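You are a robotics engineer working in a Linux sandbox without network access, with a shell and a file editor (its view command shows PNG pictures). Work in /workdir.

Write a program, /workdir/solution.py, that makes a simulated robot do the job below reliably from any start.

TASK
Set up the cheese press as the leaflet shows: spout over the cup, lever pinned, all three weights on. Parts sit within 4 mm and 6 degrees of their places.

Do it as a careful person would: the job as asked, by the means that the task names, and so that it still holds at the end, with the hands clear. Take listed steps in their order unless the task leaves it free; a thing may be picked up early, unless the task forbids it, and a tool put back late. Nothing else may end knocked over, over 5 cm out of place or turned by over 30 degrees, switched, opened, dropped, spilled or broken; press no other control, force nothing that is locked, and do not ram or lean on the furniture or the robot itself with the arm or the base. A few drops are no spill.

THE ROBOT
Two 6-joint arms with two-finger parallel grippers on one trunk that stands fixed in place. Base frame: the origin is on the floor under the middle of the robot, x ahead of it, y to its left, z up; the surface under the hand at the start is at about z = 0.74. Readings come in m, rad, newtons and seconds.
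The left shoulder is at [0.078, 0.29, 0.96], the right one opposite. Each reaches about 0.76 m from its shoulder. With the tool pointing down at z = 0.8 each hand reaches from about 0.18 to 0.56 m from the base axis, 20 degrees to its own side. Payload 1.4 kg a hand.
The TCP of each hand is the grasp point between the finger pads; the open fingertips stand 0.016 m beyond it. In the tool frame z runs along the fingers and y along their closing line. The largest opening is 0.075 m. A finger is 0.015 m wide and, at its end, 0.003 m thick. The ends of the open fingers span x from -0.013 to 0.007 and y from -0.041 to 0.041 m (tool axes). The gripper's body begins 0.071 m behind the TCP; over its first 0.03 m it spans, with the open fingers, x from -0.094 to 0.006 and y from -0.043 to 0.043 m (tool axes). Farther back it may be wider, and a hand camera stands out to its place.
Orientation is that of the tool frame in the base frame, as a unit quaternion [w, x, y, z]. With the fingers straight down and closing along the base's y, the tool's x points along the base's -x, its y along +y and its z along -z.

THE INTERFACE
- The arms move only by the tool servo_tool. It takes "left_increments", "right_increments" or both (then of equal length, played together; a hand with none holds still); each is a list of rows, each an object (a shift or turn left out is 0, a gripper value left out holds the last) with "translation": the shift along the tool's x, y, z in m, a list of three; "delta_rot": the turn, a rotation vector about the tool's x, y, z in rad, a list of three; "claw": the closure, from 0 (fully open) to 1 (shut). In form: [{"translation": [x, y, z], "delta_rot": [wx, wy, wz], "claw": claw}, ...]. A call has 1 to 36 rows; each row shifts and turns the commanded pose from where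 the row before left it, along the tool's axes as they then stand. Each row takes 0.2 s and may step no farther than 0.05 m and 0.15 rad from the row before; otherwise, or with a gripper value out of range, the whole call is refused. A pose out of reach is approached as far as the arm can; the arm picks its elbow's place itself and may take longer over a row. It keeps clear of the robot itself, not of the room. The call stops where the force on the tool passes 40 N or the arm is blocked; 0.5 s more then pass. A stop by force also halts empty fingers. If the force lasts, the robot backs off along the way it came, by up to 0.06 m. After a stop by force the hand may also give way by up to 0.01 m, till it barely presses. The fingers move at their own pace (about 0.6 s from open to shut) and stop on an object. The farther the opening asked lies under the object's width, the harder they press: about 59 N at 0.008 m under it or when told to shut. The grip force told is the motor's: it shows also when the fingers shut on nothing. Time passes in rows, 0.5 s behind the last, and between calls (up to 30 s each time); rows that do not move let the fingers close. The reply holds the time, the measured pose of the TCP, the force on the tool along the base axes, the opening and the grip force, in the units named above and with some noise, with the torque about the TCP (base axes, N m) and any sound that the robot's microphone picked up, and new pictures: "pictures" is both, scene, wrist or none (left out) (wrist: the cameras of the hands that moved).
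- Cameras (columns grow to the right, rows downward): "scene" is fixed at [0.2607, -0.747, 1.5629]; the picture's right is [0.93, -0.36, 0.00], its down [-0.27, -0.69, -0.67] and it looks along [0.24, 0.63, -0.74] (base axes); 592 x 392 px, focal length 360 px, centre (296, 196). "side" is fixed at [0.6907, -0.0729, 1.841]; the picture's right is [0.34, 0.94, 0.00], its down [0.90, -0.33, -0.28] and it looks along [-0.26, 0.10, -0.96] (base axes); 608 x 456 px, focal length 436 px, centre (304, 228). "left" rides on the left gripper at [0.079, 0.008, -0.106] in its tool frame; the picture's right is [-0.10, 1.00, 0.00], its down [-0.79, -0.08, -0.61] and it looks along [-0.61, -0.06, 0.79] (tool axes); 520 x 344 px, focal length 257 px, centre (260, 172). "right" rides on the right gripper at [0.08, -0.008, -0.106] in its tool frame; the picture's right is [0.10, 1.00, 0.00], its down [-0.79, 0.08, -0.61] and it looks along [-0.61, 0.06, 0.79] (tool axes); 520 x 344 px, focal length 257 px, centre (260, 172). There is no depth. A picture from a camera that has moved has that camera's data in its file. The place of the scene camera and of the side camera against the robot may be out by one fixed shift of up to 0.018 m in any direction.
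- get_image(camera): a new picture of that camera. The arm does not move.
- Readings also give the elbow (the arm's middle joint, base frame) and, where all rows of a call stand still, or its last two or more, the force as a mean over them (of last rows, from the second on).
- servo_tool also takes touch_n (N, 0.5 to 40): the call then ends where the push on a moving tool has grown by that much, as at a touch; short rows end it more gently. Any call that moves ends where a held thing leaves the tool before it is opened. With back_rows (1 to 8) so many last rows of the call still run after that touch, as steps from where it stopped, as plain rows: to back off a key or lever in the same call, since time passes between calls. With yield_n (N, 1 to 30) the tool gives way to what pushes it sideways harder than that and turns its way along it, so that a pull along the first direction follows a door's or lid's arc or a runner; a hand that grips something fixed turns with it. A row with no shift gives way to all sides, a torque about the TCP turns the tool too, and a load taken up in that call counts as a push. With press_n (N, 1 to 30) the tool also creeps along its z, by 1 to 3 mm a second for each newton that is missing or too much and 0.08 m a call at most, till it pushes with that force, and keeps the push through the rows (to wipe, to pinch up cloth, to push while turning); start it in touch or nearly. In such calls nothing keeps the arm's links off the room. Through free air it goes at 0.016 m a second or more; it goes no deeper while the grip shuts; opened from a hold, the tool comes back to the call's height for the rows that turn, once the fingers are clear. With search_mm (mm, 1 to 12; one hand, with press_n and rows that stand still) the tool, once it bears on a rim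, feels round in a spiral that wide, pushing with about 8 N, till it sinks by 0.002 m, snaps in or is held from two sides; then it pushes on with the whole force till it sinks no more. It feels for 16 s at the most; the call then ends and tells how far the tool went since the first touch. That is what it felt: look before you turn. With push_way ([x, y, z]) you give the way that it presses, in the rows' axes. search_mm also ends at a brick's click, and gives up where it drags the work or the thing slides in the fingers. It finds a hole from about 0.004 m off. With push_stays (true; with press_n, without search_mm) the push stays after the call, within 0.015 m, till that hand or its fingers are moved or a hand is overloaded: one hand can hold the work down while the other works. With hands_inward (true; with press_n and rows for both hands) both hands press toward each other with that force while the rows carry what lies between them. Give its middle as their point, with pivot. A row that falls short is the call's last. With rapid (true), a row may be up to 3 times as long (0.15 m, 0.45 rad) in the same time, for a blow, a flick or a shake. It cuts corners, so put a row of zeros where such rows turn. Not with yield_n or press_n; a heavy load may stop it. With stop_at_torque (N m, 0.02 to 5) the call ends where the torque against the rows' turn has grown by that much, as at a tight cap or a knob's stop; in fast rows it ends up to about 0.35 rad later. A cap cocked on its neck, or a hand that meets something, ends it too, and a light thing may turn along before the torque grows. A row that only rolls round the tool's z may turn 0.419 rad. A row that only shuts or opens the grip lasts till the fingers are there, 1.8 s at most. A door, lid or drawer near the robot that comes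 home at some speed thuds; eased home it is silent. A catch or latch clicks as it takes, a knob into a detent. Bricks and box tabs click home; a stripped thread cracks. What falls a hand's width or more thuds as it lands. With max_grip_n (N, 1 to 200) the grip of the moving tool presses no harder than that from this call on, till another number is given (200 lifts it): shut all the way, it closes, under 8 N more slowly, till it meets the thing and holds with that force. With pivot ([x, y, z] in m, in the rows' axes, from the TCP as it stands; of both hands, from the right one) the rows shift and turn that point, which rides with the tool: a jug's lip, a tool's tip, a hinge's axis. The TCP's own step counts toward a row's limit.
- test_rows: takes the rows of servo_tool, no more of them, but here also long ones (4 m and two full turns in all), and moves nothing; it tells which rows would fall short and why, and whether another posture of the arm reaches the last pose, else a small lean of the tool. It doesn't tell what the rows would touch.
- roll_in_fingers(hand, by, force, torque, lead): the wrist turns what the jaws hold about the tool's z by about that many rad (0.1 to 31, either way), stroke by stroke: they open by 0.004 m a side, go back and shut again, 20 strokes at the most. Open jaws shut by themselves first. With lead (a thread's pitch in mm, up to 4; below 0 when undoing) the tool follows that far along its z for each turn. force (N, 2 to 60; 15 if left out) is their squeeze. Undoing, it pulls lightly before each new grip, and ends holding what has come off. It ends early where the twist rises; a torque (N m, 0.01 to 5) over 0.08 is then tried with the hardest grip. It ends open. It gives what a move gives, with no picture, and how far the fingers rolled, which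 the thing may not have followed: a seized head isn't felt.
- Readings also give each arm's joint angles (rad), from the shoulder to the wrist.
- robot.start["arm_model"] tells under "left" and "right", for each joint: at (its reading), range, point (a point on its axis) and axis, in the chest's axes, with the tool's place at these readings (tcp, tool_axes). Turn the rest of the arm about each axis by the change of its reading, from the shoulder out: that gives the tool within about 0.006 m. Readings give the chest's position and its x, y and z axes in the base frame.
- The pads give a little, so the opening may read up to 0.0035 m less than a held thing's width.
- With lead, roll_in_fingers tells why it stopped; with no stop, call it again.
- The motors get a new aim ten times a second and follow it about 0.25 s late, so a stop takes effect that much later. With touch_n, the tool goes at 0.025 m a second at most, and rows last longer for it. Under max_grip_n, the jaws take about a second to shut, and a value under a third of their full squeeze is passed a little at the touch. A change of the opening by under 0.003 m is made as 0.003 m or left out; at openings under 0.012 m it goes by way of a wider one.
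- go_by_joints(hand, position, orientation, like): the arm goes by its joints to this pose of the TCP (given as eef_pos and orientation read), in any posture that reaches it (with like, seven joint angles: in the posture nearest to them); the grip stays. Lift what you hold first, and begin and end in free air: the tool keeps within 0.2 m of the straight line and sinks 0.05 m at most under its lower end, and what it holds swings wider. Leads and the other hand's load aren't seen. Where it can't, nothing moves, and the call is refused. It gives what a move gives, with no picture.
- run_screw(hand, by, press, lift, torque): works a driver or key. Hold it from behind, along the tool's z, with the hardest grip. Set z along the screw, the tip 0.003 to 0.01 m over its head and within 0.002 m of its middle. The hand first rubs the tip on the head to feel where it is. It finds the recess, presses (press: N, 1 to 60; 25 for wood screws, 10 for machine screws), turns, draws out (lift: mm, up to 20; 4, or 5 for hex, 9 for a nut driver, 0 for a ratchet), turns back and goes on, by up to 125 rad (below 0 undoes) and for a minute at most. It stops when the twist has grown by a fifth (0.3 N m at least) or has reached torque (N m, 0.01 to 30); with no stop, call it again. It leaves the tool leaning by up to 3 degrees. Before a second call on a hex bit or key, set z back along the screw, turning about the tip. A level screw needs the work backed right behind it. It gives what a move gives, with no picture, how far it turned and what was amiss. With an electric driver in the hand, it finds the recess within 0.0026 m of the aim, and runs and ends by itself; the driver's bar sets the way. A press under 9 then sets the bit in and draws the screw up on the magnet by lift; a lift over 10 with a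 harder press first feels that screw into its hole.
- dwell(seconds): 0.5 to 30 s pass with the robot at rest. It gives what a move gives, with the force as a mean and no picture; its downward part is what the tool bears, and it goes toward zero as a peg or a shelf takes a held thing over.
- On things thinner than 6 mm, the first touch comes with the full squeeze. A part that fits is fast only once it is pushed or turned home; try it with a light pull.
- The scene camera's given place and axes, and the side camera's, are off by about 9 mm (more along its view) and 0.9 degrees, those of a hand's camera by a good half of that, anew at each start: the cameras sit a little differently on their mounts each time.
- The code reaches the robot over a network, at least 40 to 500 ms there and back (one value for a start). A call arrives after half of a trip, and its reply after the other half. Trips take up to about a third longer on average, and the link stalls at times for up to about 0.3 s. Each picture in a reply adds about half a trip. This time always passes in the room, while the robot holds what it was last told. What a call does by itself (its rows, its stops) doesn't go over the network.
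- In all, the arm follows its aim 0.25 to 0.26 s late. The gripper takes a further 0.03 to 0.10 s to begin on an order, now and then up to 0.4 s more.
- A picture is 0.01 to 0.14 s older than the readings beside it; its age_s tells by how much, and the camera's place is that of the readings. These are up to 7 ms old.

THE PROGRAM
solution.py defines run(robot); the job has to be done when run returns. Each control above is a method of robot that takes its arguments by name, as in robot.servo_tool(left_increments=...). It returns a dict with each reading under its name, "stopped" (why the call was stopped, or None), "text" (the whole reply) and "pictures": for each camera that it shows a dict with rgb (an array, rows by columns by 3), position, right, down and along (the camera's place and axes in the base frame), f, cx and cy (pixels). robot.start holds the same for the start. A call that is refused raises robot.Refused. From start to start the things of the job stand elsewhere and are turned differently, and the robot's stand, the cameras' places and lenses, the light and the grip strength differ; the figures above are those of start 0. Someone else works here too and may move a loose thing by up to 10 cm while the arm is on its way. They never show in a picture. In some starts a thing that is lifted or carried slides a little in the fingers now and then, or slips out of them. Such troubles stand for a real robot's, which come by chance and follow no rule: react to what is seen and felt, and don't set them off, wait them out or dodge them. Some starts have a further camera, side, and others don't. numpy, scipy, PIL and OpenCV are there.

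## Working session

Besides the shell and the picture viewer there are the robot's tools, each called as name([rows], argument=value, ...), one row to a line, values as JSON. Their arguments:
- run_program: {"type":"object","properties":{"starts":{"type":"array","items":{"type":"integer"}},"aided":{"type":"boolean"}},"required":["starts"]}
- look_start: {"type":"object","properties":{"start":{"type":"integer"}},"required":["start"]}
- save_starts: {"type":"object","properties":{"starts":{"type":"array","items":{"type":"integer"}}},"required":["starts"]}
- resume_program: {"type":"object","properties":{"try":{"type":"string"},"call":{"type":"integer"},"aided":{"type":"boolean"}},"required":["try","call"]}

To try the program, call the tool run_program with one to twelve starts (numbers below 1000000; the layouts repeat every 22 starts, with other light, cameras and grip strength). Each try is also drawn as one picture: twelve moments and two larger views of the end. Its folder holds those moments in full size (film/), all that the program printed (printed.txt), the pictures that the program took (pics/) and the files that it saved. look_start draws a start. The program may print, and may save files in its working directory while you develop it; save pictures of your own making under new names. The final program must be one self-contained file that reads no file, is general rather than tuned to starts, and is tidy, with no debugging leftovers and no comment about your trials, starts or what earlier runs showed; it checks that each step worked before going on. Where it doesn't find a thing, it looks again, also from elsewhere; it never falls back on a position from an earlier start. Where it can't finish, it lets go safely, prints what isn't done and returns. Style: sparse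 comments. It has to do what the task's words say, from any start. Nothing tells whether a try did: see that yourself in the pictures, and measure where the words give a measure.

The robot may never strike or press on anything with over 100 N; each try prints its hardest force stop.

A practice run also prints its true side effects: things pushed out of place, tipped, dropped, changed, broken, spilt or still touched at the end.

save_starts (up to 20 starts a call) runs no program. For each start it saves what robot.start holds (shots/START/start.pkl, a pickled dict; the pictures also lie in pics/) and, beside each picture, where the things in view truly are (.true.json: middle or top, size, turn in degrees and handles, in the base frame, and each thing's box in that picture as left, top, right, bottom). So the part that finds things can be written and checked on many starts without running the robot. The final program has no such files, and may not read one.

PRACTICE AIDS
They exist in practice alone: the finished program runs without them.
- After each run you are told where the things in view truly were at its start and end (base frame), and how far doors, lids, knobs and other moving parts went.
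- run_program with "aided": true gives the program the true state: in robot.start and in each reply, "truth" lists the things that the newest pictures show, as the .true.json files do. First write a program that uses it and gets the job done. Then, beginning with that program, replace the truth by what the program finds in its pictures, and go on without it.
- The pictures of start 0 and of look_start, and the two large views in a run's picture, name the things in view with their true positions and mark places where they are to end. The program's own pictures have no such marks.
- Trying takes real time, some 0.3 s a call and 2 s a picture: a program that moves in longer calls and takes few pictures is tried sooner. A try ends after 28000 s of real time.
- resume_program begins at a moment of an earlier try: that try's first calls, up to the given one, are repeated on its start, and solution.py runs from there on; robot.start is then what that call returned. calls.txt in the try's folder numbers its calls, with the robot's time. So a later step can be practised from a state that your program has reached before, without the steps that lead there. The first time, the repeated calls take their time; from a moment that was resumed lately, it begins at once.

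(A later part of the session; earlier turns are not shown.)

```bash
cd /workdir && cat src/e_vision.py
```

```text
# ------------------------------------------------------------------- vision

class Eye:
    """A hand camera at some pose, and what stands in its way."""

    def __init__(self, world, arm, tool, width):
        self.world, self.arm = world, arm
        self.f, self.centre, self.size = arm.lens
        self.pose = tool @ arm.camera.local
        self.fingers = finger_poses(tool, width)
        other = world.other(arm)
        self.beads = body_beads(other.links, other.width)

    def pixels(self, P):
        return self.centre + self.f * P[..., :2] / np.maximum(P[..., 2:], 1e-3)

    def rays(self, rows_columns):
        uv = rows_columns[:, ::-1]
        return np.c_[(uv - self.centre) / self.f, np.ones(len(uv))] @ self.pose[:3, :3].T

    def ground(self, rows_columns):
        D = self.rays(rows_columns)
        return self.pose[:2, 3] + D[:, :2] * (TABLE - self.pose[2, 3]) / np.minimum(D[:, 2:], -0.01)

    def shows(self, P, screens):
        """Indices of the points that are in the picture and not behind anything."""
        C = apply(inv(self.pose), P)
        uv, eye = self.pixels(C), self.pose[:3, 3]
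        index = np.flatnonzero((C[:, 2] > 0.03) & (uv > 4).all(1) & (uv < self.size - 5).all(1))
        for shape, T, grow in screens:
            near = index[self.grazes(P[index], apply(T, shape.middle)[None], shape.radius)]
            if len(near):
                back = inv(T)
                index = np.setdiff1d(index, near[shape.hides(apply(back, P[near]), apply(back, eye), grow)], True)
        return index[~self.grazes(P[index], self.beads, RADII + 2 * MM)]

    def grazes(self, P, centres, radii):
        eye = self.pose[:3, 3]
        ray, off = P - eye, centres - eye
        length, along = (ray * ray).sum(1)[:, None], ray @ off.T
        t = np.clip(along / length, 0, 1)
        return ((off * off).sum(1) - 2 * t * along + t * t * length < radii ** 2).any(1)

    def screens(self, without=None):
        return ([(FINGER, T, 1.2 * MM) for T in self.fingers] + [(SHELF, EYE, 0.0)]
                + [(t.shape, t.pose, 0.3 * MM) for t in self.world.known() if t is not without])

    def sight(self, shape, T, screens, most=260):
        return Sight(self, shape, T, screens + [(shape, T, -0.2 * MM)], most)


class Sight:
    """The edges of one shape that one camera should see."""

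    def __init__(self, eye, shape, T, screens, most):
        self.eye, self.shape, self.T, self.screens = eye, shape, T, screens
        self.M = inv(eye.pose) @ T
        rows, weight, rim = shape.features(inv(self.M)[:3, 3])
        self.rows, self.weight, self.rim = rows, weight, rim
        stride = max(1, len(rows) // (3 * most))
        index = np.arange(0, len(rows), stride)
        index = index[eye.shows(apply(T, rows[index, 0]), screens)]
        if len(index) > most:
            stride *= len(index) / most
            index = index[np.linspace(0, len(index) - 1, most).astype(int)]
        self.rows, self.rim = rows[index], rim[index]
        self.length = np.minimum(self.project(np.zeros(6))[3] * stride, 12)
        self.weight = weight[index] * self.length

    def motion(self, P, z):
        """Pixels of points of the shape, and how they move with its twist."""
        M = self.M @ nudge(z)
        C = apply(M, P)
        D = np.zeros((len(P), 2, 3))
        D[:, 0, 0] = D[:, 1, 1] = 1
        D[:, :, 2] = -C[:, :2] / C[:, 2:]
        D = D * (self.eye.f / C[:, 2])[:, None, None] @ M[:3, :3]
        return self.eye.pixels(C), np.concatenate([D, -D @ skew(P)], 2)

    def project(self, z):
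        uv, J = self.motion(self.rows[:, 0], z)
        along = (J[:, :, :3] @ self.rows[:, 1, :, None])[..., 0]
        normal = unit(along[:, ::-1] * [-1, 1])
        out = (J[:, :, :3] @ self.rows[:, 2:].sum(1)[:, :, None])[..., 0]
        normal *= np.where((normal * out).sum(1) < 0, -1, 1)[:, None]
        return uv, normal, J, norm(along, axis=1) * STEP

    def rates(self, z):
        uv, normal, J, _ = self.project(z)
        return uv, normal, (normal[:, None] @ J)[:, 0]

    def bare(self, z):
        """The share of the shape's surface at which the picture shows only the table."""
        P = apply(self.T @ nudge(z), self.shape.skin)
        P = P[self.eye.shows(P, self.screens[:-1])]
        u, v = self.eye.pixels(apply(inv(self.eye.pose), P)).round().astype(int).T
        return self.eye.green()[v, u].sum() / (len(P) + 25)


class View(Eye):
    """A picture that was taken."""

    def __init__(self, world, arm, picture):
        super().__init__(world, arm, arm.tool, arm.width)
        self.rgb = picture['rgb']
        self.image = cv2.GaussianBlur(self.rgb.astype(np.float32), (0, 0), 0.6)
        self.painted = None

    def labels(self):
        """The tint of each pixel, judged against the table's."""
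        if self.painted is None:
            r, g, b = np.moveaxis(np.log(self.image + 4) - self.arm.table, -1, 0)
            red, blue = r - g, b - g
            grey, wood = (blue > 0.07) & (red < 0.32), (red > 0.6) | (red > 0.44) & (blue + 1.1 * red > 0.34)
            self.painted = np.select(
                [(red < 0.09) & (np.abs(blue + 0.03) < 0.15) & (g < 0.6), blue - red > 0.3, grey & (g < -0.12), grey,
                 blue + 1.1 * red < 0.05, (red > 0.32) & (g < -0.3), wood],
                [GREEN, BLUE, BLACK, WHITE, BRASS, DARK, RED], PALE).astype(np.uint8)
        return self.painted

    def green(self):
        return cv2.erode(np.uint8(self.labels() == GREEN), np.ones((5, 5), np.uint8))

    @functools.lru_cache(5)
    def edge_maps(self):
        """Edge strength in eight directions, at three degrees of blur."""
        gx, gy = (cv2.Sobel(self.image, cv2.CV_32F, *d) / 8 for d in ((1, 0), (0, 1)))
        xx, yy, xy = (np.einsum('ijk,ijk->ij', a, b) for a, b in ((gx, gx), (gy, gy), (gx, gy)))
        power = [np.sqrt(np.maximum(c * c * xx + s * s * yy + 2 * c * s * xy, 0))
                 for c, s in ((math.cos(a), math.sin(a)) for a in np.arange(8) * math.pi / 8)]
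        strength, maps = [np.clip((power[k] - 1.7 * power[k - 4] - 3) / 15, 0, 1) for k in range(8)], {}
        for r in (1, 3, 6):
            disc = cv2.getStructuringElement(cv2.MORPH_ELLIPSE, (2 * r + 1,) * 2)
            wide = [cv2.GaussianBlur(cv2.dilate(s, disc), (0, 0), 0.7 * r) for s in strength]
            layers = np.stack([m - 0.7 * cv2.blur(m, (41, 41)) for m in wide]).astype(np.float16)
            maps[r] = np.pad(layers, ((0, 0), (1, 1), (1, 1)), constant_values=0.1)
        return maps

    def nearest_edge(self, uv, normal, reach):
        """Offset of the likeliest edge along each normal, and how clear it is."""
        d = np.arange(-reach - 1.5, reach + 1.6, 0.5)
        profile = 0
        for side in (-1, 0, 1):
            X = ((uv + side * normal[:, ::-1] * [1, -1])[:, None] + d[:, None] * normal[:, None]).astype(np.float32)
            profile = profile + cv2.remap(self.image, X[..., 0], X[..., 1], cv2.INTER_LINEAR,
                                          borderMode=cv2.BORDER_REPLICATE) / 3
        G = norm(profile[:, 4:] - profile[:, :-4], axis=2) / 2
        d, middle = d[3:-3], G[:, 1:-1]
        peak = (middle >= G[:, :-2]) & (middle > G[:, 2:]) & (middle > 4.5)
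        merit = peak * np.minimum(middle, 25) * np.exp(-(d / reach) ** 2)
        i, j = np.arange(len(uv)), merit.argmax(1)
        a, b, c = G[i, j], G[i, j + 1], G[i, j + 2]
        offset = d[j] + 0.25 * np.clip((a - c) / np.minimum(a - 2 * b + c, -1e-6), -1, 1)
        return offset, (merit.max(1) > 0) * np.minimum(b / 14, 1)


def about_middle(shape, T, cov):
    """A covariance along the room's axes at the shape's middle, as one of its own twist."""
    A = adjoint(inv(T) @ pose(apply(T, shape.middle)))
    return A @ cov @ A.T


def root(cov):
    values, vectors = np.linalg.eigh(cov)
    return vectors * np.sqrt(np.maximum(values, 0))


def anneal(sights, cov, random, tries=3000):
    """The twist within cov that lays the edges best onto those in the pictures."""
    L, total = root(cov), sum(s.weight.sum() for s in sights)
    picks = [random.choice(len(s.rows), max(1, int(160 * s.weight.sum() / total)), p=s.weight / s.weight.sum())
             for s in sights]

    def linear(x):
        for s, i in zip(sights, picks):
            uv, normal, J, _ = s.project(L @ x)
            way = np.round(np.arctan2(normal[i, 1], normal[i, 0]) * 8 / math.pi).astype(int) % 8
            yield s.eye, uv[i] - J[i] @ L @ x, way, J[i].reshape(-1, 6) @ L

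    def score(X, blur):
        merit = -0.5 * (X * X).sum(1)
        for view, uv, way, J in parts:
            U = np.clip(uv + (X @ J.T).reshape(len(X), -1, 2) + 1.5, 0, view.size + 1).astype(int)
            merit += 0.6 * view.edge_maps()[blur][way, U[..., 1], U[..., 0]].sum(1, dtype=np.float32)
        return merit

    parts = list(linear(np.zeros(6)))
    J = np.concatenate([p[3] for p in parts])
    _, gain, axes = np.linalg.svd(J / math.sqrt(len(J) / 2), full_matrices=False)
    X = 1.2 * random.standard_normal((int(tries * np.clip(gain[0] / 10, 0.2, 4)), 6))
    for blur, pixels, keep in ((6, 4, 150), (6, 3, 100), (3, 2, 60), (3, 1.5, 40), (1, 1, 20), (1, 0.6, 10)):
        if blur < 6 or gain[0] > 4:
            X = X[np.argsort(-score(X, blur))[:keep]]
            if gain[0] > 10 and blur == 3:
                parts = list(linear(X[0]))
            Y = np.repeat(X, 600 // keep, 0)
            X = np.r_[X, Y + (random.standard_normal(Y.shape) * np.minimum(pixels / (gain + 1e-9), 0.5)) @ axes]
    return L @ X[score(X, 1).argmax()]


EDGE_TRUST, SWELL = 0.3, 0.2


def align(sights, cov, z, mean=np.zeros(6)):
    """Refines a twist on the nearest edges; also gives its information and the share of edges found.

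    A seventh unknown lets the whole outline swell or shrink a little, as it does with blur and shade."""
    z, mean, cov = np.r_[z, 0], np.r_[mean, 0], block_diag(cov, 1)
    for reach in (3.5, 2.5, 2, 2):
        found = []
        for s in sights:
            uv, normal, A = s.rates(z[:6])
            A = np.c_[A, s.rim * np.hypot(SWELL, SWELL * MM * norm(A[:, :3], axis=1))]
            offset, clear = s.eye.nearest_edge(uv + z[6] * A[:, 6:] * normal, normal, reach)
            found.append((A, offset + A @ z, clear * s.weight))
        A, target, weight = (np.concatenate(column) for column in zip(*found))
        for _ in range(3):
            miss = target - A @ z
            W = EDGE_TRUST * weight / (1 + (miss / (0.4 * reach)) ** 2) ** 2
            information, gradient = A.T @ (A * W[:, None]), A.T @ (W * target)
            z = mean + cov @ np.linalg.solve(np.eye(7) + information @ cov, gradient - information @ mean)
    hits, tied = weight * np.exp(-(target - A @ z) ** 2), information[:6, 6] / (information[6, 6] + 1)
    return (z[:6], information[:6, :6] - np.outer(tied, information[6, :6]), gradient[:6] - tied * gradient[6],
            hits.sum() / sum(s.weight.sum() for s in sights))


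def blur_of(sight, cov):
    """How far, in pixels, the edges may be from where they are expected."""
    A = sight.rates(np.zeros(6))[2]
    return math.sqrt(np.average(((A @ cov) * A).sum(1), weights=sight.weight))


Match = namedtuple('Match', 'share bare information gradient')


def match(view, thing, cov):
    """How a thing fits a picture near where it is expected; None if too little of it is in view."""
    sight, z = view.sight(thing.shape, thing.pose, view.screens(thing)), np.zeros(6)
    if sight.weight.sum() < 40:
        return None
    if blur_of(sight, cov) > 1.3:
        z = anneal([sight], cov, view.world.random)
        moved = view.sight(thing.shape, thing.pose @ nudge(z), sight.screens[:-1])
        if moved.weight.sum() < 40:
            return None
        sight.rows, sight.weight, sight.rim = moved.rows, moved.weight, moved.rim
    z, information, gradient, share = align([sight], cov, z)
    return Match(share, sight.bare(z) > (0.3 if thing.kind == 'pan' else 0.06), information, gradient)


SLIPS = (0.03, 0.1), (0.3, 0.3), (1, 0.33)


def track(view, thing, slip=None, content=0.35, least=0.35):
    """Updates the filter from one thing in one picture. True: seen, False: not there, None: can't tell.

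    The farther it would have slipped, the better it has to fit there."""
    camera = view.arm.camera
    view.pose, view.fingers = camera.pose, finger_poses(view.arm.tool, view.arm.width)
    cov = thing.doubt(camera)
    best, thing.share, slipped = match(view, thing, cov), 0.0, 0
    for scale, gain in SLIPS if best and slip is not None else ():
        if best.bare or best.share < min(content, 0.95 - gain):
            other = match(view, thing, cov + scale * slip)
            if other and not other.bare and other.share > (0.5 if best.bare else max(0.62, best.share + gain)):
                best, slipped = other, scale
    if slipped:
        thing.loosen(slipped * slip)
    if best:
        thing.share = best.share
    if not best or best.bare or best.share < least:
        return False if best and best.bare else None
    floor = about_middle(thing.shape, thing.pose, spread(2.5, 1) if thing.kind in ('rack', 'leaflet') else spread(0.15, 0.06))
    damping = np.linalg.inv(np.eye(6) + best.information @ floor)
    view.world.learn(thing, camera, damping @ best.information, damping @ best.gradient)
    return True


def finger_slip(thing):
    A = adjoint(inv(thing.local))
    return A @ spread((6, 1, 6), (3, 12, 3)) @ A.T


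def regain(view, thing):
    """Looks whether a held thing has swung round between the fingers."""
    local, options = thing.local, []
    for angle in (20, -20, 40, -40, 60, -60, 85, -85):
        thing.local = rot(1, angle * DEG) @ local
        found = match(view, thing, thing.doubt(view.arm.camera) + finger_slip(thing))
        if found and not found.bare and found.share > 0.6:
            options.append((found.share, thing.local))
    thing.local = max(options, key=lambda option: option[0], default=(0, local))[1]
    if options:
        thing.loosen(finger_slip(thing))
    return bool(options) and track(view, thing)


class Jaws:
    """The outline of the open fingers, as a shape."""

    def __init__(self, width):
        rows = np.concatenate([edge_rows(stations(a, b), unit(b - a), UP, UP)
                               for a, b in zip(FINGER_OUTLINE, FINGER_OUTLINE[1:])])
        rows[:, 0, 1] += width / 2
        self.rows = np.r_[rows, rows * [1, -1, 1]]

    def features(self, eye):
        return self.rows, np.full(len(self.rows), 0.7), np.zeros(len(self.rows), bool)


def find_mount(view):
    """Learns from the fingers how the camera sits on the hand."""
    arm = view.arm
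    sight = Sight(view, Jaws(arm.width), arm.tool, [], 260)
    cov = arm.doubt(arm.camera)
    z = anneal([sight], 2.5 * cov, view.world.random, 8000)
    z, information, gradient, share = align([sight], cov, z)
    if share > 0.6:
        view.world.learn(arm, arm.camera, information, gradient)
    return share > 0.6
```

```bash
cd /workdir && cat src/g_room.py src/h_plan.py
```

```text
# -------------------------------------------------- keeping clear of things

FAR, WALL, CRUISE = 0.035, 0.65, TABLE + 0.215
PACE = np.array([1.3, 1.2, 1.0, 0.7, 0.7, 0.5])


def gaps_to(shape, T, P, radii):
    """The least room between a shape at the pose T and each row of spheres."""
    off = P - apply(T, shape.middle)
    gaps = np.sqrt(np.einsum('...i,...i', off, off)) - shape.radius - radii
    near = gaps < FAR
    if near.any():
        Q, radii = apply(inv(T), P[near]), np.broadcast_to(radii, near.shape)[near]
        boxed = np.maximum.reduce(list((np.abs(Q - shape.middle) + shape.low - shape.middle).T))
        closer = boxed - radii < FAR
        boxed[closer] = shape.distance(Q[closer])
        gaps[near] = boxed - radii
    return gaps.min(-1)


def gaps_between(P, radii, others, other_radii):
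    """The least room between each row of spheres and one set of other spheres."""
    gaps = np.full(P.shape[:-1], FAR)
    radii = np.broadcast_to(radii, gaps.shape)
    low, high = others.min(0) - 0.13, others.max(0) + 0.13
    near = np.flatnonzero(((P > low) & (P < high)).all(-1))
    for part in np.array_split(near, 1 + len(near) // 10000):
        apart = cdist(P.reshape(-1, 3)[part], others) - other_radii
        gaps.flat[part] = apart.min(1) - radii.flat[part]
    return gaps.min(-1)


class Room:
    """What one arm has to keep clear of; beside is a posture in which to imagine the other arm."""

    def __init__(self, arm, without=(), beside=None):
        world, other, self.arm = arm.world, arm.world.other(arm), arm
        skipped = [*without, arm.held, None if beside is None else other.held]
        self.shapes = [(t.shape, t.pose) for t in world.known() if t not in skipped] + [(SHELF, EYE)]
        self.beads = body_beads(other.links if beside is None else other.frames(beside), other.width)

    def gaps(self, P, radii):
        above = (P[..., 2] - radii).min(-1) - TABLE
        gaps = [np.minimum(3 * above + MM, above + 8 * MM), WALL - (np.abs(P[..., 1]) + radii).max(-1)]
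        gaps += [gaps_to(shape, T, P, radii) for shape, T in self.shapes]
        return np.minimum.reduce(gaps + [gaps_between(P, radii, self.beads, RADII) - 6 * MM])

    def allowed(self, Q, width):
        """The room that the robot's own guard leaves; it goes by the readings."""
        return gaps_to(SHELF, EYE, hand_beads(chain(self.arm.side, Q)[6], width), HAND[:, 3]) - 9 * MM

    def clearance(self, Q, width=None, loaded=False):
        """The least room at each posture; none where the posture can't be had."""
        gaps, valid = np.full(Q.shape[:-1], -1.0), slack(Q) > 0
        width = np.broadcast_to(self.arm.width if width is None else width, valid.shape).ravel()
        held, index = self.arm.held, np.flatnonzero(valid)
        for part in np.array_split(index, 1 + len(index) // 600) if len(index) else ():
            frames = self.arm.frames(Q.reshape(-1, 6)[part])
            P = body_beads(frames, width[part])
            room = [self.gaps(P, RADII), self.allowed(Q.reshape(-1, 6)[part], width[part])]
            if loaded and held:
                T = frames[6] @ held.local
                room += [self.gaps(apply(T, held.shape.probes), MM),
                         gaps_to(held.shape, EYE, apply(inv(T), P[:, :LINKS]), RADII[:LINKS])]
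            gaps.flat[part] = np.minimum.reduce(room)
        return gaps


def lowest(arm, Q):
    """The height of the lowest point of the hand and of what it holds."""
    T = arm.frames(Q)[6]
    z = (hand_beads(T, arm.width)[..., 2] - HAND[:, 3]).min(-1)
    return np.minimum(z, apply(T @ arm.held.local, arm.held.shape.probes)[..., 2].min(-1)) if arm.held else z


def route(arm, goal, width, margin=0.016):
    """Postures to pass on a free way to the goal, above the things on the table; None if there is no way."""
    room, random, ends = Room(arm), arm.world.random, np.array([arm.q, goal])
    tools, given = arm.frames(ends)[6], room.clearance(ends, width, True)

    def free(Q):
        away = norm((Q[:, None] - ends) * PACE, axis=2)
        need = np.minimum((given - 1.5 * MM + 0.06 * away).min(1), margin)
        return room.clearance(Q, width, True) > need

    def clear(a, b):
        return free(np.linspace(a, b, 3 + int(norm((b - a) * PACE) / 0.03))).all()

    def rise(q, tool):
        stairs = [q]
        while lowest(arm, stairs[-1]) < CRUISE and len(stairs) < 9:
            tool = shift(z=40) @ tool
            higher = arm.solve(tool)
            if slack(higher) < 0.08:
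                higher = stairs[-1] - [0, 0.08, 0, 0, 0, 0]
                tool = arm.frames(higher)[6]
            if not clear(stairs[-1], higher):
                break
            stairs.append(higher)
        return stairs

    if norm(tools[0, :3, 3] - tools[1, :3, 3]) < 0.08 and turn_of(inv(tools[0]) @ tools[1]) < 0.7 and clear(*ends):
        return [goal]
    up, down = rise(arm.q, tools[0]), rise(goal, tools[1])
    if clear(up[-1], down[-1]):
        return up[1:] + down[::-1]
    stairs = np.array(up + down[::-1])
    blend = random.uniform(-0.2, 1.2, (900, 1))
    nodes = up[-1] + blend * (down[-1] - up[-1]) + random.normal(0, 0.55, (900, 6)) * random.random((900, 1)) ** 0.7
    nodes = nodes[slack(nodes) > 0.1][:400]
    nodes = np.r_[stairs, nodes[free(nodes)][:220]]
    low = np.clip((CRUISE - lowest(arm, nodes)) / 0.06, 0, 3)
    cost, checked = (cdist(nodes * PACE, nodes * PACE) + 0.15) * (1 + low + low[:, None]), set()
    for _ in range(400):
        before = dijkstra(cost, indices=0, return_predecessors=True)[1]
        way = [len(stairs) - 1]
        while way[-1] > 0:
            way.append(before[way[-1]])
        if way[-1] < 0:
            break
        for a, b in zip(way, way[1:]):
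            if (a, b) not in checked and not clear(nodes[a], nodes[b]):
                cost[a, b] = cost[b, a] = np.inf
                break
            checked.add((a, b))
        else:
            return list(nodes[way[-2::-1]])
    return route(arm, goal, width, margin / 2) if margin > 0.01 else None


# ------------------------------------------------------------ planning grips

X, Y, Z = np.eye(3)
STANDOFF = 0.055
DEEP, MIDDLE, TIP = (-2, 0, 0), (-1, 0, 6), (1.5, 0, 9.5)

# point between the pads, closing line, width, spots on the pad that may meet the point, cost
PINCHES = {
    'cup': [((0, 0, 23), X, 52.7, [DEEP, MIDDLE], 0)],
    'pan': [((*(59.15 * way[:2]), 12.5), way, 3.5, [(-4, 0, 8), TIP], 0) for way in rot(2, np.arange(24) * 15 * DEG)[:, :3, 0]],
    'mold': [((42.8, 0, z), X, 5, [(-4, 0, 8), TIP], cost) for z, cost in ((47, 0), (50, 0.2))],
    'follower': [((0, 0, 23), X, 31.8, [MIDDLE, TIP], 0)],
    'post': [((0, 0, z), way, width, [DEEP], cost) for z, cost in ((55, 0.2), (78, 0), (100, 0.1))
             for way, width in ((X, 34), (Y, 46))] + [
        ((0, 0, z), way, width, [DEEP], cost) for z, cost in ((134, 0.6), (165, 1.5)) for way, width in ((X, 22), (Y, 34))],
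    'bar': [((x, 0, 11), Y, 52, [MIDDLE, TIP], x / 90) for x in (0, 25, 55)]
    + [((45, y, 9), Z, 18, [MIDDLE], 0) for y in (-13, 13)] + [((110, 0, 11), X, 16.2, [TIP], 2)],
    'plunger': [((0, 0, z), way, width, [DEEP], cost) for z, cost in ((56, 0), (62, 0.1), (68, 0.4))
                for way, width in ((X, 22), (Y, 34))]
    + [((0, 0, 25), way, 20, [DEEP, MIDDLE], 1) for way in (X, Y)],
    'lever': [((x, 0, z), Y, 14, spots, abs(x) / 90 + cost) for x in (-90, -45, 0, 45, 90)
              for z, spots, cost in ((11, [MIDDLE, TIP], 0), (15, [TIP], 0.8))]
    + [((x, 0, 10), Z, 20, [MIDDLE, TIP], abs(x) / 200) for x in (-101, -11, 85)],
    'pin': [((0, -23, 0), X, 20, [MIDDLE, TIP], 0), ((0, -23, 1.5), X, 20, [TIP], 0.2), ((0, 12, 0), X, 7.8, [TIP], 2.5)],
    'spindle': [((0, 0, z), X, 8.6, [DEEP, MIDDLE, TIP], cost) for z, cost in ((38, 0.1), (50, 0), (68, 0.5))],
    'weight': [((0, 0, z), X, 52, [MIDDLE, TIP], cost) for z, cost in ((8, 0), (10.5, 0.2))]
    + [((17, 0, 7.5), Z, 15, [MIDDLE], 1)],
}
Grips = namedtuple('Grips', 'poses widths costs')
SKEWABLE = {'post': 2, 'plunger': 2, 'lever': 0}  # the axis about which closing fingers may turn it square
Berth = namedtuple('Berth', 'cost grip width opening way held')
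Move = namedtuple('Move', 'cost arm first kind at berth second', defaults=(None,))


def some(rows, index):
    return type(rows)(*(column[index] for column in rows))


@functools.lru_cache(None)
def grips_for(thing):
    """Poses of the tool, in a thing's frame, in which the fingers fit round it."""
    rows = []
    for point, way, width, spots, cost in PINCHES[thing.kind]:
        across = unit(np.cross(way, Z)) if abs(way[2]) < 0.5 else X
        at = pose(np.array(point) * MM, np.c_[across, way, np.cross(across, way)])
        for (rank, spot), flip, angle in itertools.product(enumerate(spots), (0, math.pi), np.arange(24) * 15 * DEG):
            rows.append((at @ rot(1, angle) @ rot(2, flip) @ inv(shift(*spot)), width * MM, cost + 0.15 * rank))
    grips = Grips(*map(np.array, zip(*rows)))
    shut, parted = (gaps_to(thing.shape, EYE, hand_beads(grips.poses, grips.widths + more), HAND[:, 3])
                    for more in (0, 14 * MM))
    grips = some(grips._replace(costs=grips.costs + np.maximum(-shut / MM - 0.5, 0) * 0.3), (shut > -2.5 * MM) & (parted > MM))
    twins = cdist((thing.turns[len(thing.turns) // 2] @ grips.poses).reshape(-1, 16), grips.poses.reshape(-1, 16))
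    return some(grips, ~np.tril(twins < 1e-6, -1).any(1))


def strain(Q):
    room = slack(Q)
    return np.where(room > 0.05, 2 * np.maximum(1 - room / 0.35, 0) ** 2 + 0.03 * ((Q[..., 4] - HALF) ** 2 + Q[..., 5] ** 2), np.inf)


def crowding(gaps, least=2.5 * MM):
    cost = 2 * np.maximum(1 - gaps / (13 * MM), 0) ** 2 + 2 * np.maximum(least - gaps, 0) / MM
    return np.where(gaps > least - 3 * MM, cost, np.inf)


def berths(arm, thing, T, grips, carry, askew=False, room=None):
    """For each grip, the best way to take or leave a thing at the pose T, from which it moves by carry."""
    room, count = room or Room(arm, [thing], arm.world.other(arm).home), len(grips.costs)
    angles = np.array((0, -14, 14, -27, 27) if askew and thing.kind in SKEWABLE else (0,)) * DEG
    centre = pose(thing.shape.middle)
    skews = centre @ rot(SKEWABLE.get(thing.kind, 2), np.repeat(angles, len(thing.turns))) @ inv(centre)
    held = np.tile(thing.turns, (len(angles), 1, 1))[:, None] @ grips.poses
    G, extra = skews[:, None] @ held, 9 * np.repeat(angles, len(thing.turns)) ** 2 + 0.5 * (turn_of(skews) > 0.1)
    Q = arm.solve(pose(np.outer((0, 0.3, 0.65, 1), carry))[:, None, None] @ T @ G)
    cost = strain(Q).max(0) + extra[:, None]
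    ok = np.isfinite(cost)
    cost[ok] += crowding(room.clearance(Q[0][ok], np.broadcast_to(grips.widths, ok.shape)[ok] + 12 * MM))
    turn = np.argsort(cost, axis=0)[:3 if count > 5 else 8]
    turn, index = (a[np.isfinite(cost[turn, np.arange(count)])] for a in np.broadcast_arrays(turn, np.arange(count)))
    best = Berth(np.full(count, np.inf), grips.poses.copy(), grips.widths, np.zeros(count), np.zeros((count, 3)),
                 grips.poses.copy())
    if not len(index):
        return best
    G, held, Q, widths = G[turn, index], held[turn, index], Q[:, turn, index], grips.widths[index]
    cost = strain(Q).max(0) + extra[turn] + 0.5 * crowding(room.clearance(Q, widths).min(0))
    for way, more in itertools.product((-G[:, :3, 2], np.tile(T[2, :3], (len(G), 1))), (32 * MM, 15 * MM)):
        path, opening = pose(np.multiply.outer((0, 0.22, 0.5, 1), way) * STANDOFF) @ G, np.minimum(widths + more, WIDEST)
        own = gaps_to(thing.shape, EYE, hand_beads(path, opening), HAND[:, 3]).min(0)
        Q = arm.solve(T @ path)
        Q[:, (own < -2 * MM) | np.isinf(cost)] = np.nan
        total = (cost + 0.4 * crowding(own, MM) + crowding(room.clearance(Q, opening).min(0))
                 + 0.5 * strain(Q).max(0) + 0.2 * (more < 0.02))
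        for i in np.flatnonzero(np.isfinite(total)):
            if total[i] < best.cost[index[i]]:
                for column, values in zip(best, (total, G, widths, opening, way, held)):
                    column[index[i]] = values[i]
    return best


def cheapest(grips, costs, most):
    """The best grips, each with its whole cost, and their numbers."""
    index = np.argsort(grips.costs + costs)[:most]
    index = index[np.isfinite(costs[index])]
    return some(grips._replace(costs=grips.costs + costs), index), index


def relays(thing, givers, takers):
    """Ways to put a thing down on the table, so that it can be taken again in a better grip."""
    rests, world = resting_poses(thing.shape), thing.world
    rest = rests[np.argmax(np.abs(rests[:, 2, 2]) < 0.9 if thing.kind == 'spindle' else rests[:, 2, 2])]
    turns = thing.turns
    x, y, yaw = grid(np.arange(0.26, 0.56, 0.04), np.arange(-0.44, 0.45, 0.04),
                     np.arange(0, 360, 20 if len(turns) < 24 or thing.kind == 'spindle' else 360) * DEG).T
    spots = pose(np.c_[x, y, 0 * x + TABLE]) @ rot(2, yaw) @ rest
    spots[:, :2, 3] -= apply(spots, thing.shape.centre[None])[:, 0, :2] - np.c_[x, y]
    P = apply(spots, thing.shape.skin[:40])
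    gaps = np.minimum.reduce([gaps_to(t.shape, t.pose, P, 0) for t in world.known() if t is not thing])
    across, behind = apply(inv(world.base.pose), spots[:, :3, 3]).T[:2]
    index = np.flatnonzero((gaps > 0.02) & (world.top.beyond(P).max(1) < -0.02) & ((behind < -0.1) | (np.abs(across - 0.05) > 0.26)))
    index = world.random.permutation(index)[:500]
    spots, total, sides = spots[index], 0.5 * np.maximum(1 - gaps[index] / FAR, 0), []
    parties = [(givers, shift(z=3)), (takers, EYE)][:1 + bool(takers)]
    for options, up in parties:
        sides.append([])
        for arm, grips in options.items():
            above = (hand_beads(up @ rest @ turns[:, None] @ grips.poses, grips.widths)[..., 2] - HAND[:, 3]).min(-1) > 0
            index = np.flatnonzero(above.any(0))[:10]
            if len(index):
                turn, k = np.nonzero(above[:, index])
                cost = strain(arm.solve(spots[:, None] @ turns[turn] @ grips.poses[index[k]])) + grips.costs[index[k]]
                sides[-1].append((arm, index, cost.min(1)))
        total = total + np.min([cost for _, _, cost in sides[-1]] + [np.full(len(spots), np.inf)], axis=0)
    for _ in range(7):
        if not np.isfinite(total).any():
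            return
        i, found = total.argmin(), []
        total += 1.0 * (norm(spots[:, :3, 3] - spots[i, :3, 3], axis=1) < 0.07)
        for (options, up), side in zip(parties, sides):
            arm, index, _ = min(side, key=lambda option: option[2][i])
            grips = some(options[arm], index)
            fits = berths(arm, thing, up @ spots[i], grips, 0.04 * UP)
            k = np.argmin(grips.costs + fits.cost)
            found.append((grips.costs[k] + fits.cost[k], arm, index[k], some(fits, k)))
        yield Move(sum(option[0] for option in found), found[0][1], found[0][2], 'relay', spots[i], found[0][3])


def handovers(thing, giver, gives, takes):
    """Ways to pass a thing to the other hand; the berths are those of the giver and of the taker."""
    world, turns = thing.world, thing.turns[::1 + len(thing.turns) // 12]
    taker, random, few = world.other(giver), world.random, np.r_[0:2 * len(FINGER_BEADS):2, -len(HAND_BEADS):0]
    G = (turns[:, None] @ takes.poses).reshape(-1, 4, 4)
    widths, costs = np.tile(takes.widths, len(turns)), np.tile(takes.costs, len(turns))
    opening, steps = np.minimum(widths + 30 * MM, WIDEST), pose(np.outer((0, -0.5, -1), Z) * STANDOFF)[:, None]
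    given = np.minimum(gives.widths + 24 * MM, WIDEST)
    path = hand_beads(G @ steps, opening)
    costs = costs + crowding(gaps_to(thing.shape, EYE, path, HAND[:, 3]).min(0), MM) / 3
    pairs = np.array([crowding(gaps_between(path[:, :, few], HAND[few, 3], hand_beads(T @ steps[:, 0], width)[:, few].reshape(-1, 3),
                                            np.tile(HAND[few, 3], 3)).min(0) / 1.7 - 6 * MM) + cost + costs
                      for T, width, cost in zip(gives.poses, given, gives.costs)])
    i, j = np.unravel_index(np.argsort(pairs, axis=None)[:60], pairs.shape)
    n = 2500
    tools = pose(random.uniform((0.3, -0.15, 0.9), (0.55, 0.15, 1.12), (n, 3))) @ heading(
        *random.uniform((-40, 10, -115), (90, 105, 115), (n, 3)).T * np.c_[[taker.side, 1, 1]])
    tools = tools[slack(taker.solve(tools)) > 0.25][:900]
    at = tools[:, None] @ inv(G[j])
    total = pairs[i, j] + strain(taker.solve(tools))[:, None] + strain(giver.solve(at @ gives.poses[i]))
    total += (1 - at[..., 2, 2]) * (3 if thing.kind == 'mold' else 0.15)
    rooms = [Room(arm, [thing], world.other(arm).home) for arm in (giver, taker)]
    for a, b in zip(*np.unravel_index(np.argsort(total + 0.3 * random.random(total.shape), axis=None)[:60], total.shape)):
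        T, first, second = at[a, b], gives.poses[i[b]], G[j[b]]
        Q = [arm.solve(T @ grip @ steps[:, 0]) for arm, grip in ((giver, first), (taker, second))]
        if np.isinf(total[a, b] + strain(np.array(Q)).max()):
            continue
        P = body_beads(giver.frames(Q[0]), given[i[b]]), body_beads(taker.frames(Q[1]), opening[j[b]])
        gaps = [room.clearance(q, WIDEST).min() for room, q in zip(rooms, Q)]
        gaps += [rooms[0].gaps(apply(T, thing.shape.probes), 0)]
        gaps += [gaps_to(thing.shape, T, p[:, :LINKS], RADII[:LINKS]).min() for p in P]
        gaps += [gaps_between(p[:, :LINKS], RADII[:LINKS], o[0], RADII).min() for p, o in (P, P[::-1])]
        yield Move(total[a, b] + crowding(min(gaps) / 2.7, 6 * MM), giver, i[b], 'handover', T,
                   Berth(0, first, gives.widths[i[b]], given[i[b]], -first[:3, 2], first),
                   Berth(0, second, widths[j[b]], opening[j[b]], -second[:3, 2], second))


def pickups(arm, thing, lift, shunned=(), room=None):
    """The grips in which an arm has a thing or can take it, and their berths."""
    if thing.holder:
        own = Grips(inv(thing.local)[None], np.array([arm.width]), np.zeros(1))
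        return own, Berth(np.zeros(1), own.poses, own.widths, own.widths, Z[None], own.poses)
    first = berths(arm, thing, thing.pose, grips_for(thing), lift, True, room)
    for T in shunned:
        first.cost[turn_of(inv(T) @ thing.pose @ first.grip) < 0.3] += 1.5
    return grips_for(thing), first


def plan(thing, goal, carry, lift, fitters, shunned=()):
    """The best next move toward the goal; its field 'first' is the berth at which to take the thing.

    Without fitters, the thing is only to be laid aside."""
    holder, moves, givers, firsts = thing.holder, [], {}, {}
    finals = {arm: berths(arm, thing, goal, grips_for(thing), carry) for arm in fitters}
    for arm in [holder] if holder else thing.world.arms:
        own, first = pickups(arm, thing, lift, shunned)
        givers[arm], numbers = cheapest(own, first.cost, 24)
        firsts[arm] = some(first, numbers)
        if arm in fitters:
            final = berths(arm, thing, goal, own, carry) if holder else finals[arm]
            cost = own.costs + first.cost + final.cost
            k = cost.argmin()
            moves.append(Move(cost[k], arm, some(first, k), 'fit', goal, some(final, k)))
    if all(move.cost > (6 if holder else 3.5) for move in moves):
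        takers = {arm: cheapest(grips_for(thing), finals[arm].cost, 30)[0] for arm in fitters}
        more = [move._replace(cost=move.cost + 2) for move in relays(thing, givers, takers)]
        for arm in givers:
            takes = takers.get(thing.world.other(arm))
            if takes and len(takes.costs) and len(givers[arm].costs):
                more += [move._replace(cost=move.cost + 3.5) for move in handovers(thing, arm, givers[arm], takes)]
        moves += [move._replace(first=some(firsts[move.arm], move.first)) for move in more]
    moves = [move for move in moves if np.isfinite(move.cost)]
    if moves:
        return min(moves, key=lambda move: move.cost)
    if holder and fitters:
        return plan(thing, goal, carry, lift, ())
    raise Trouble('no way to grip it')
```

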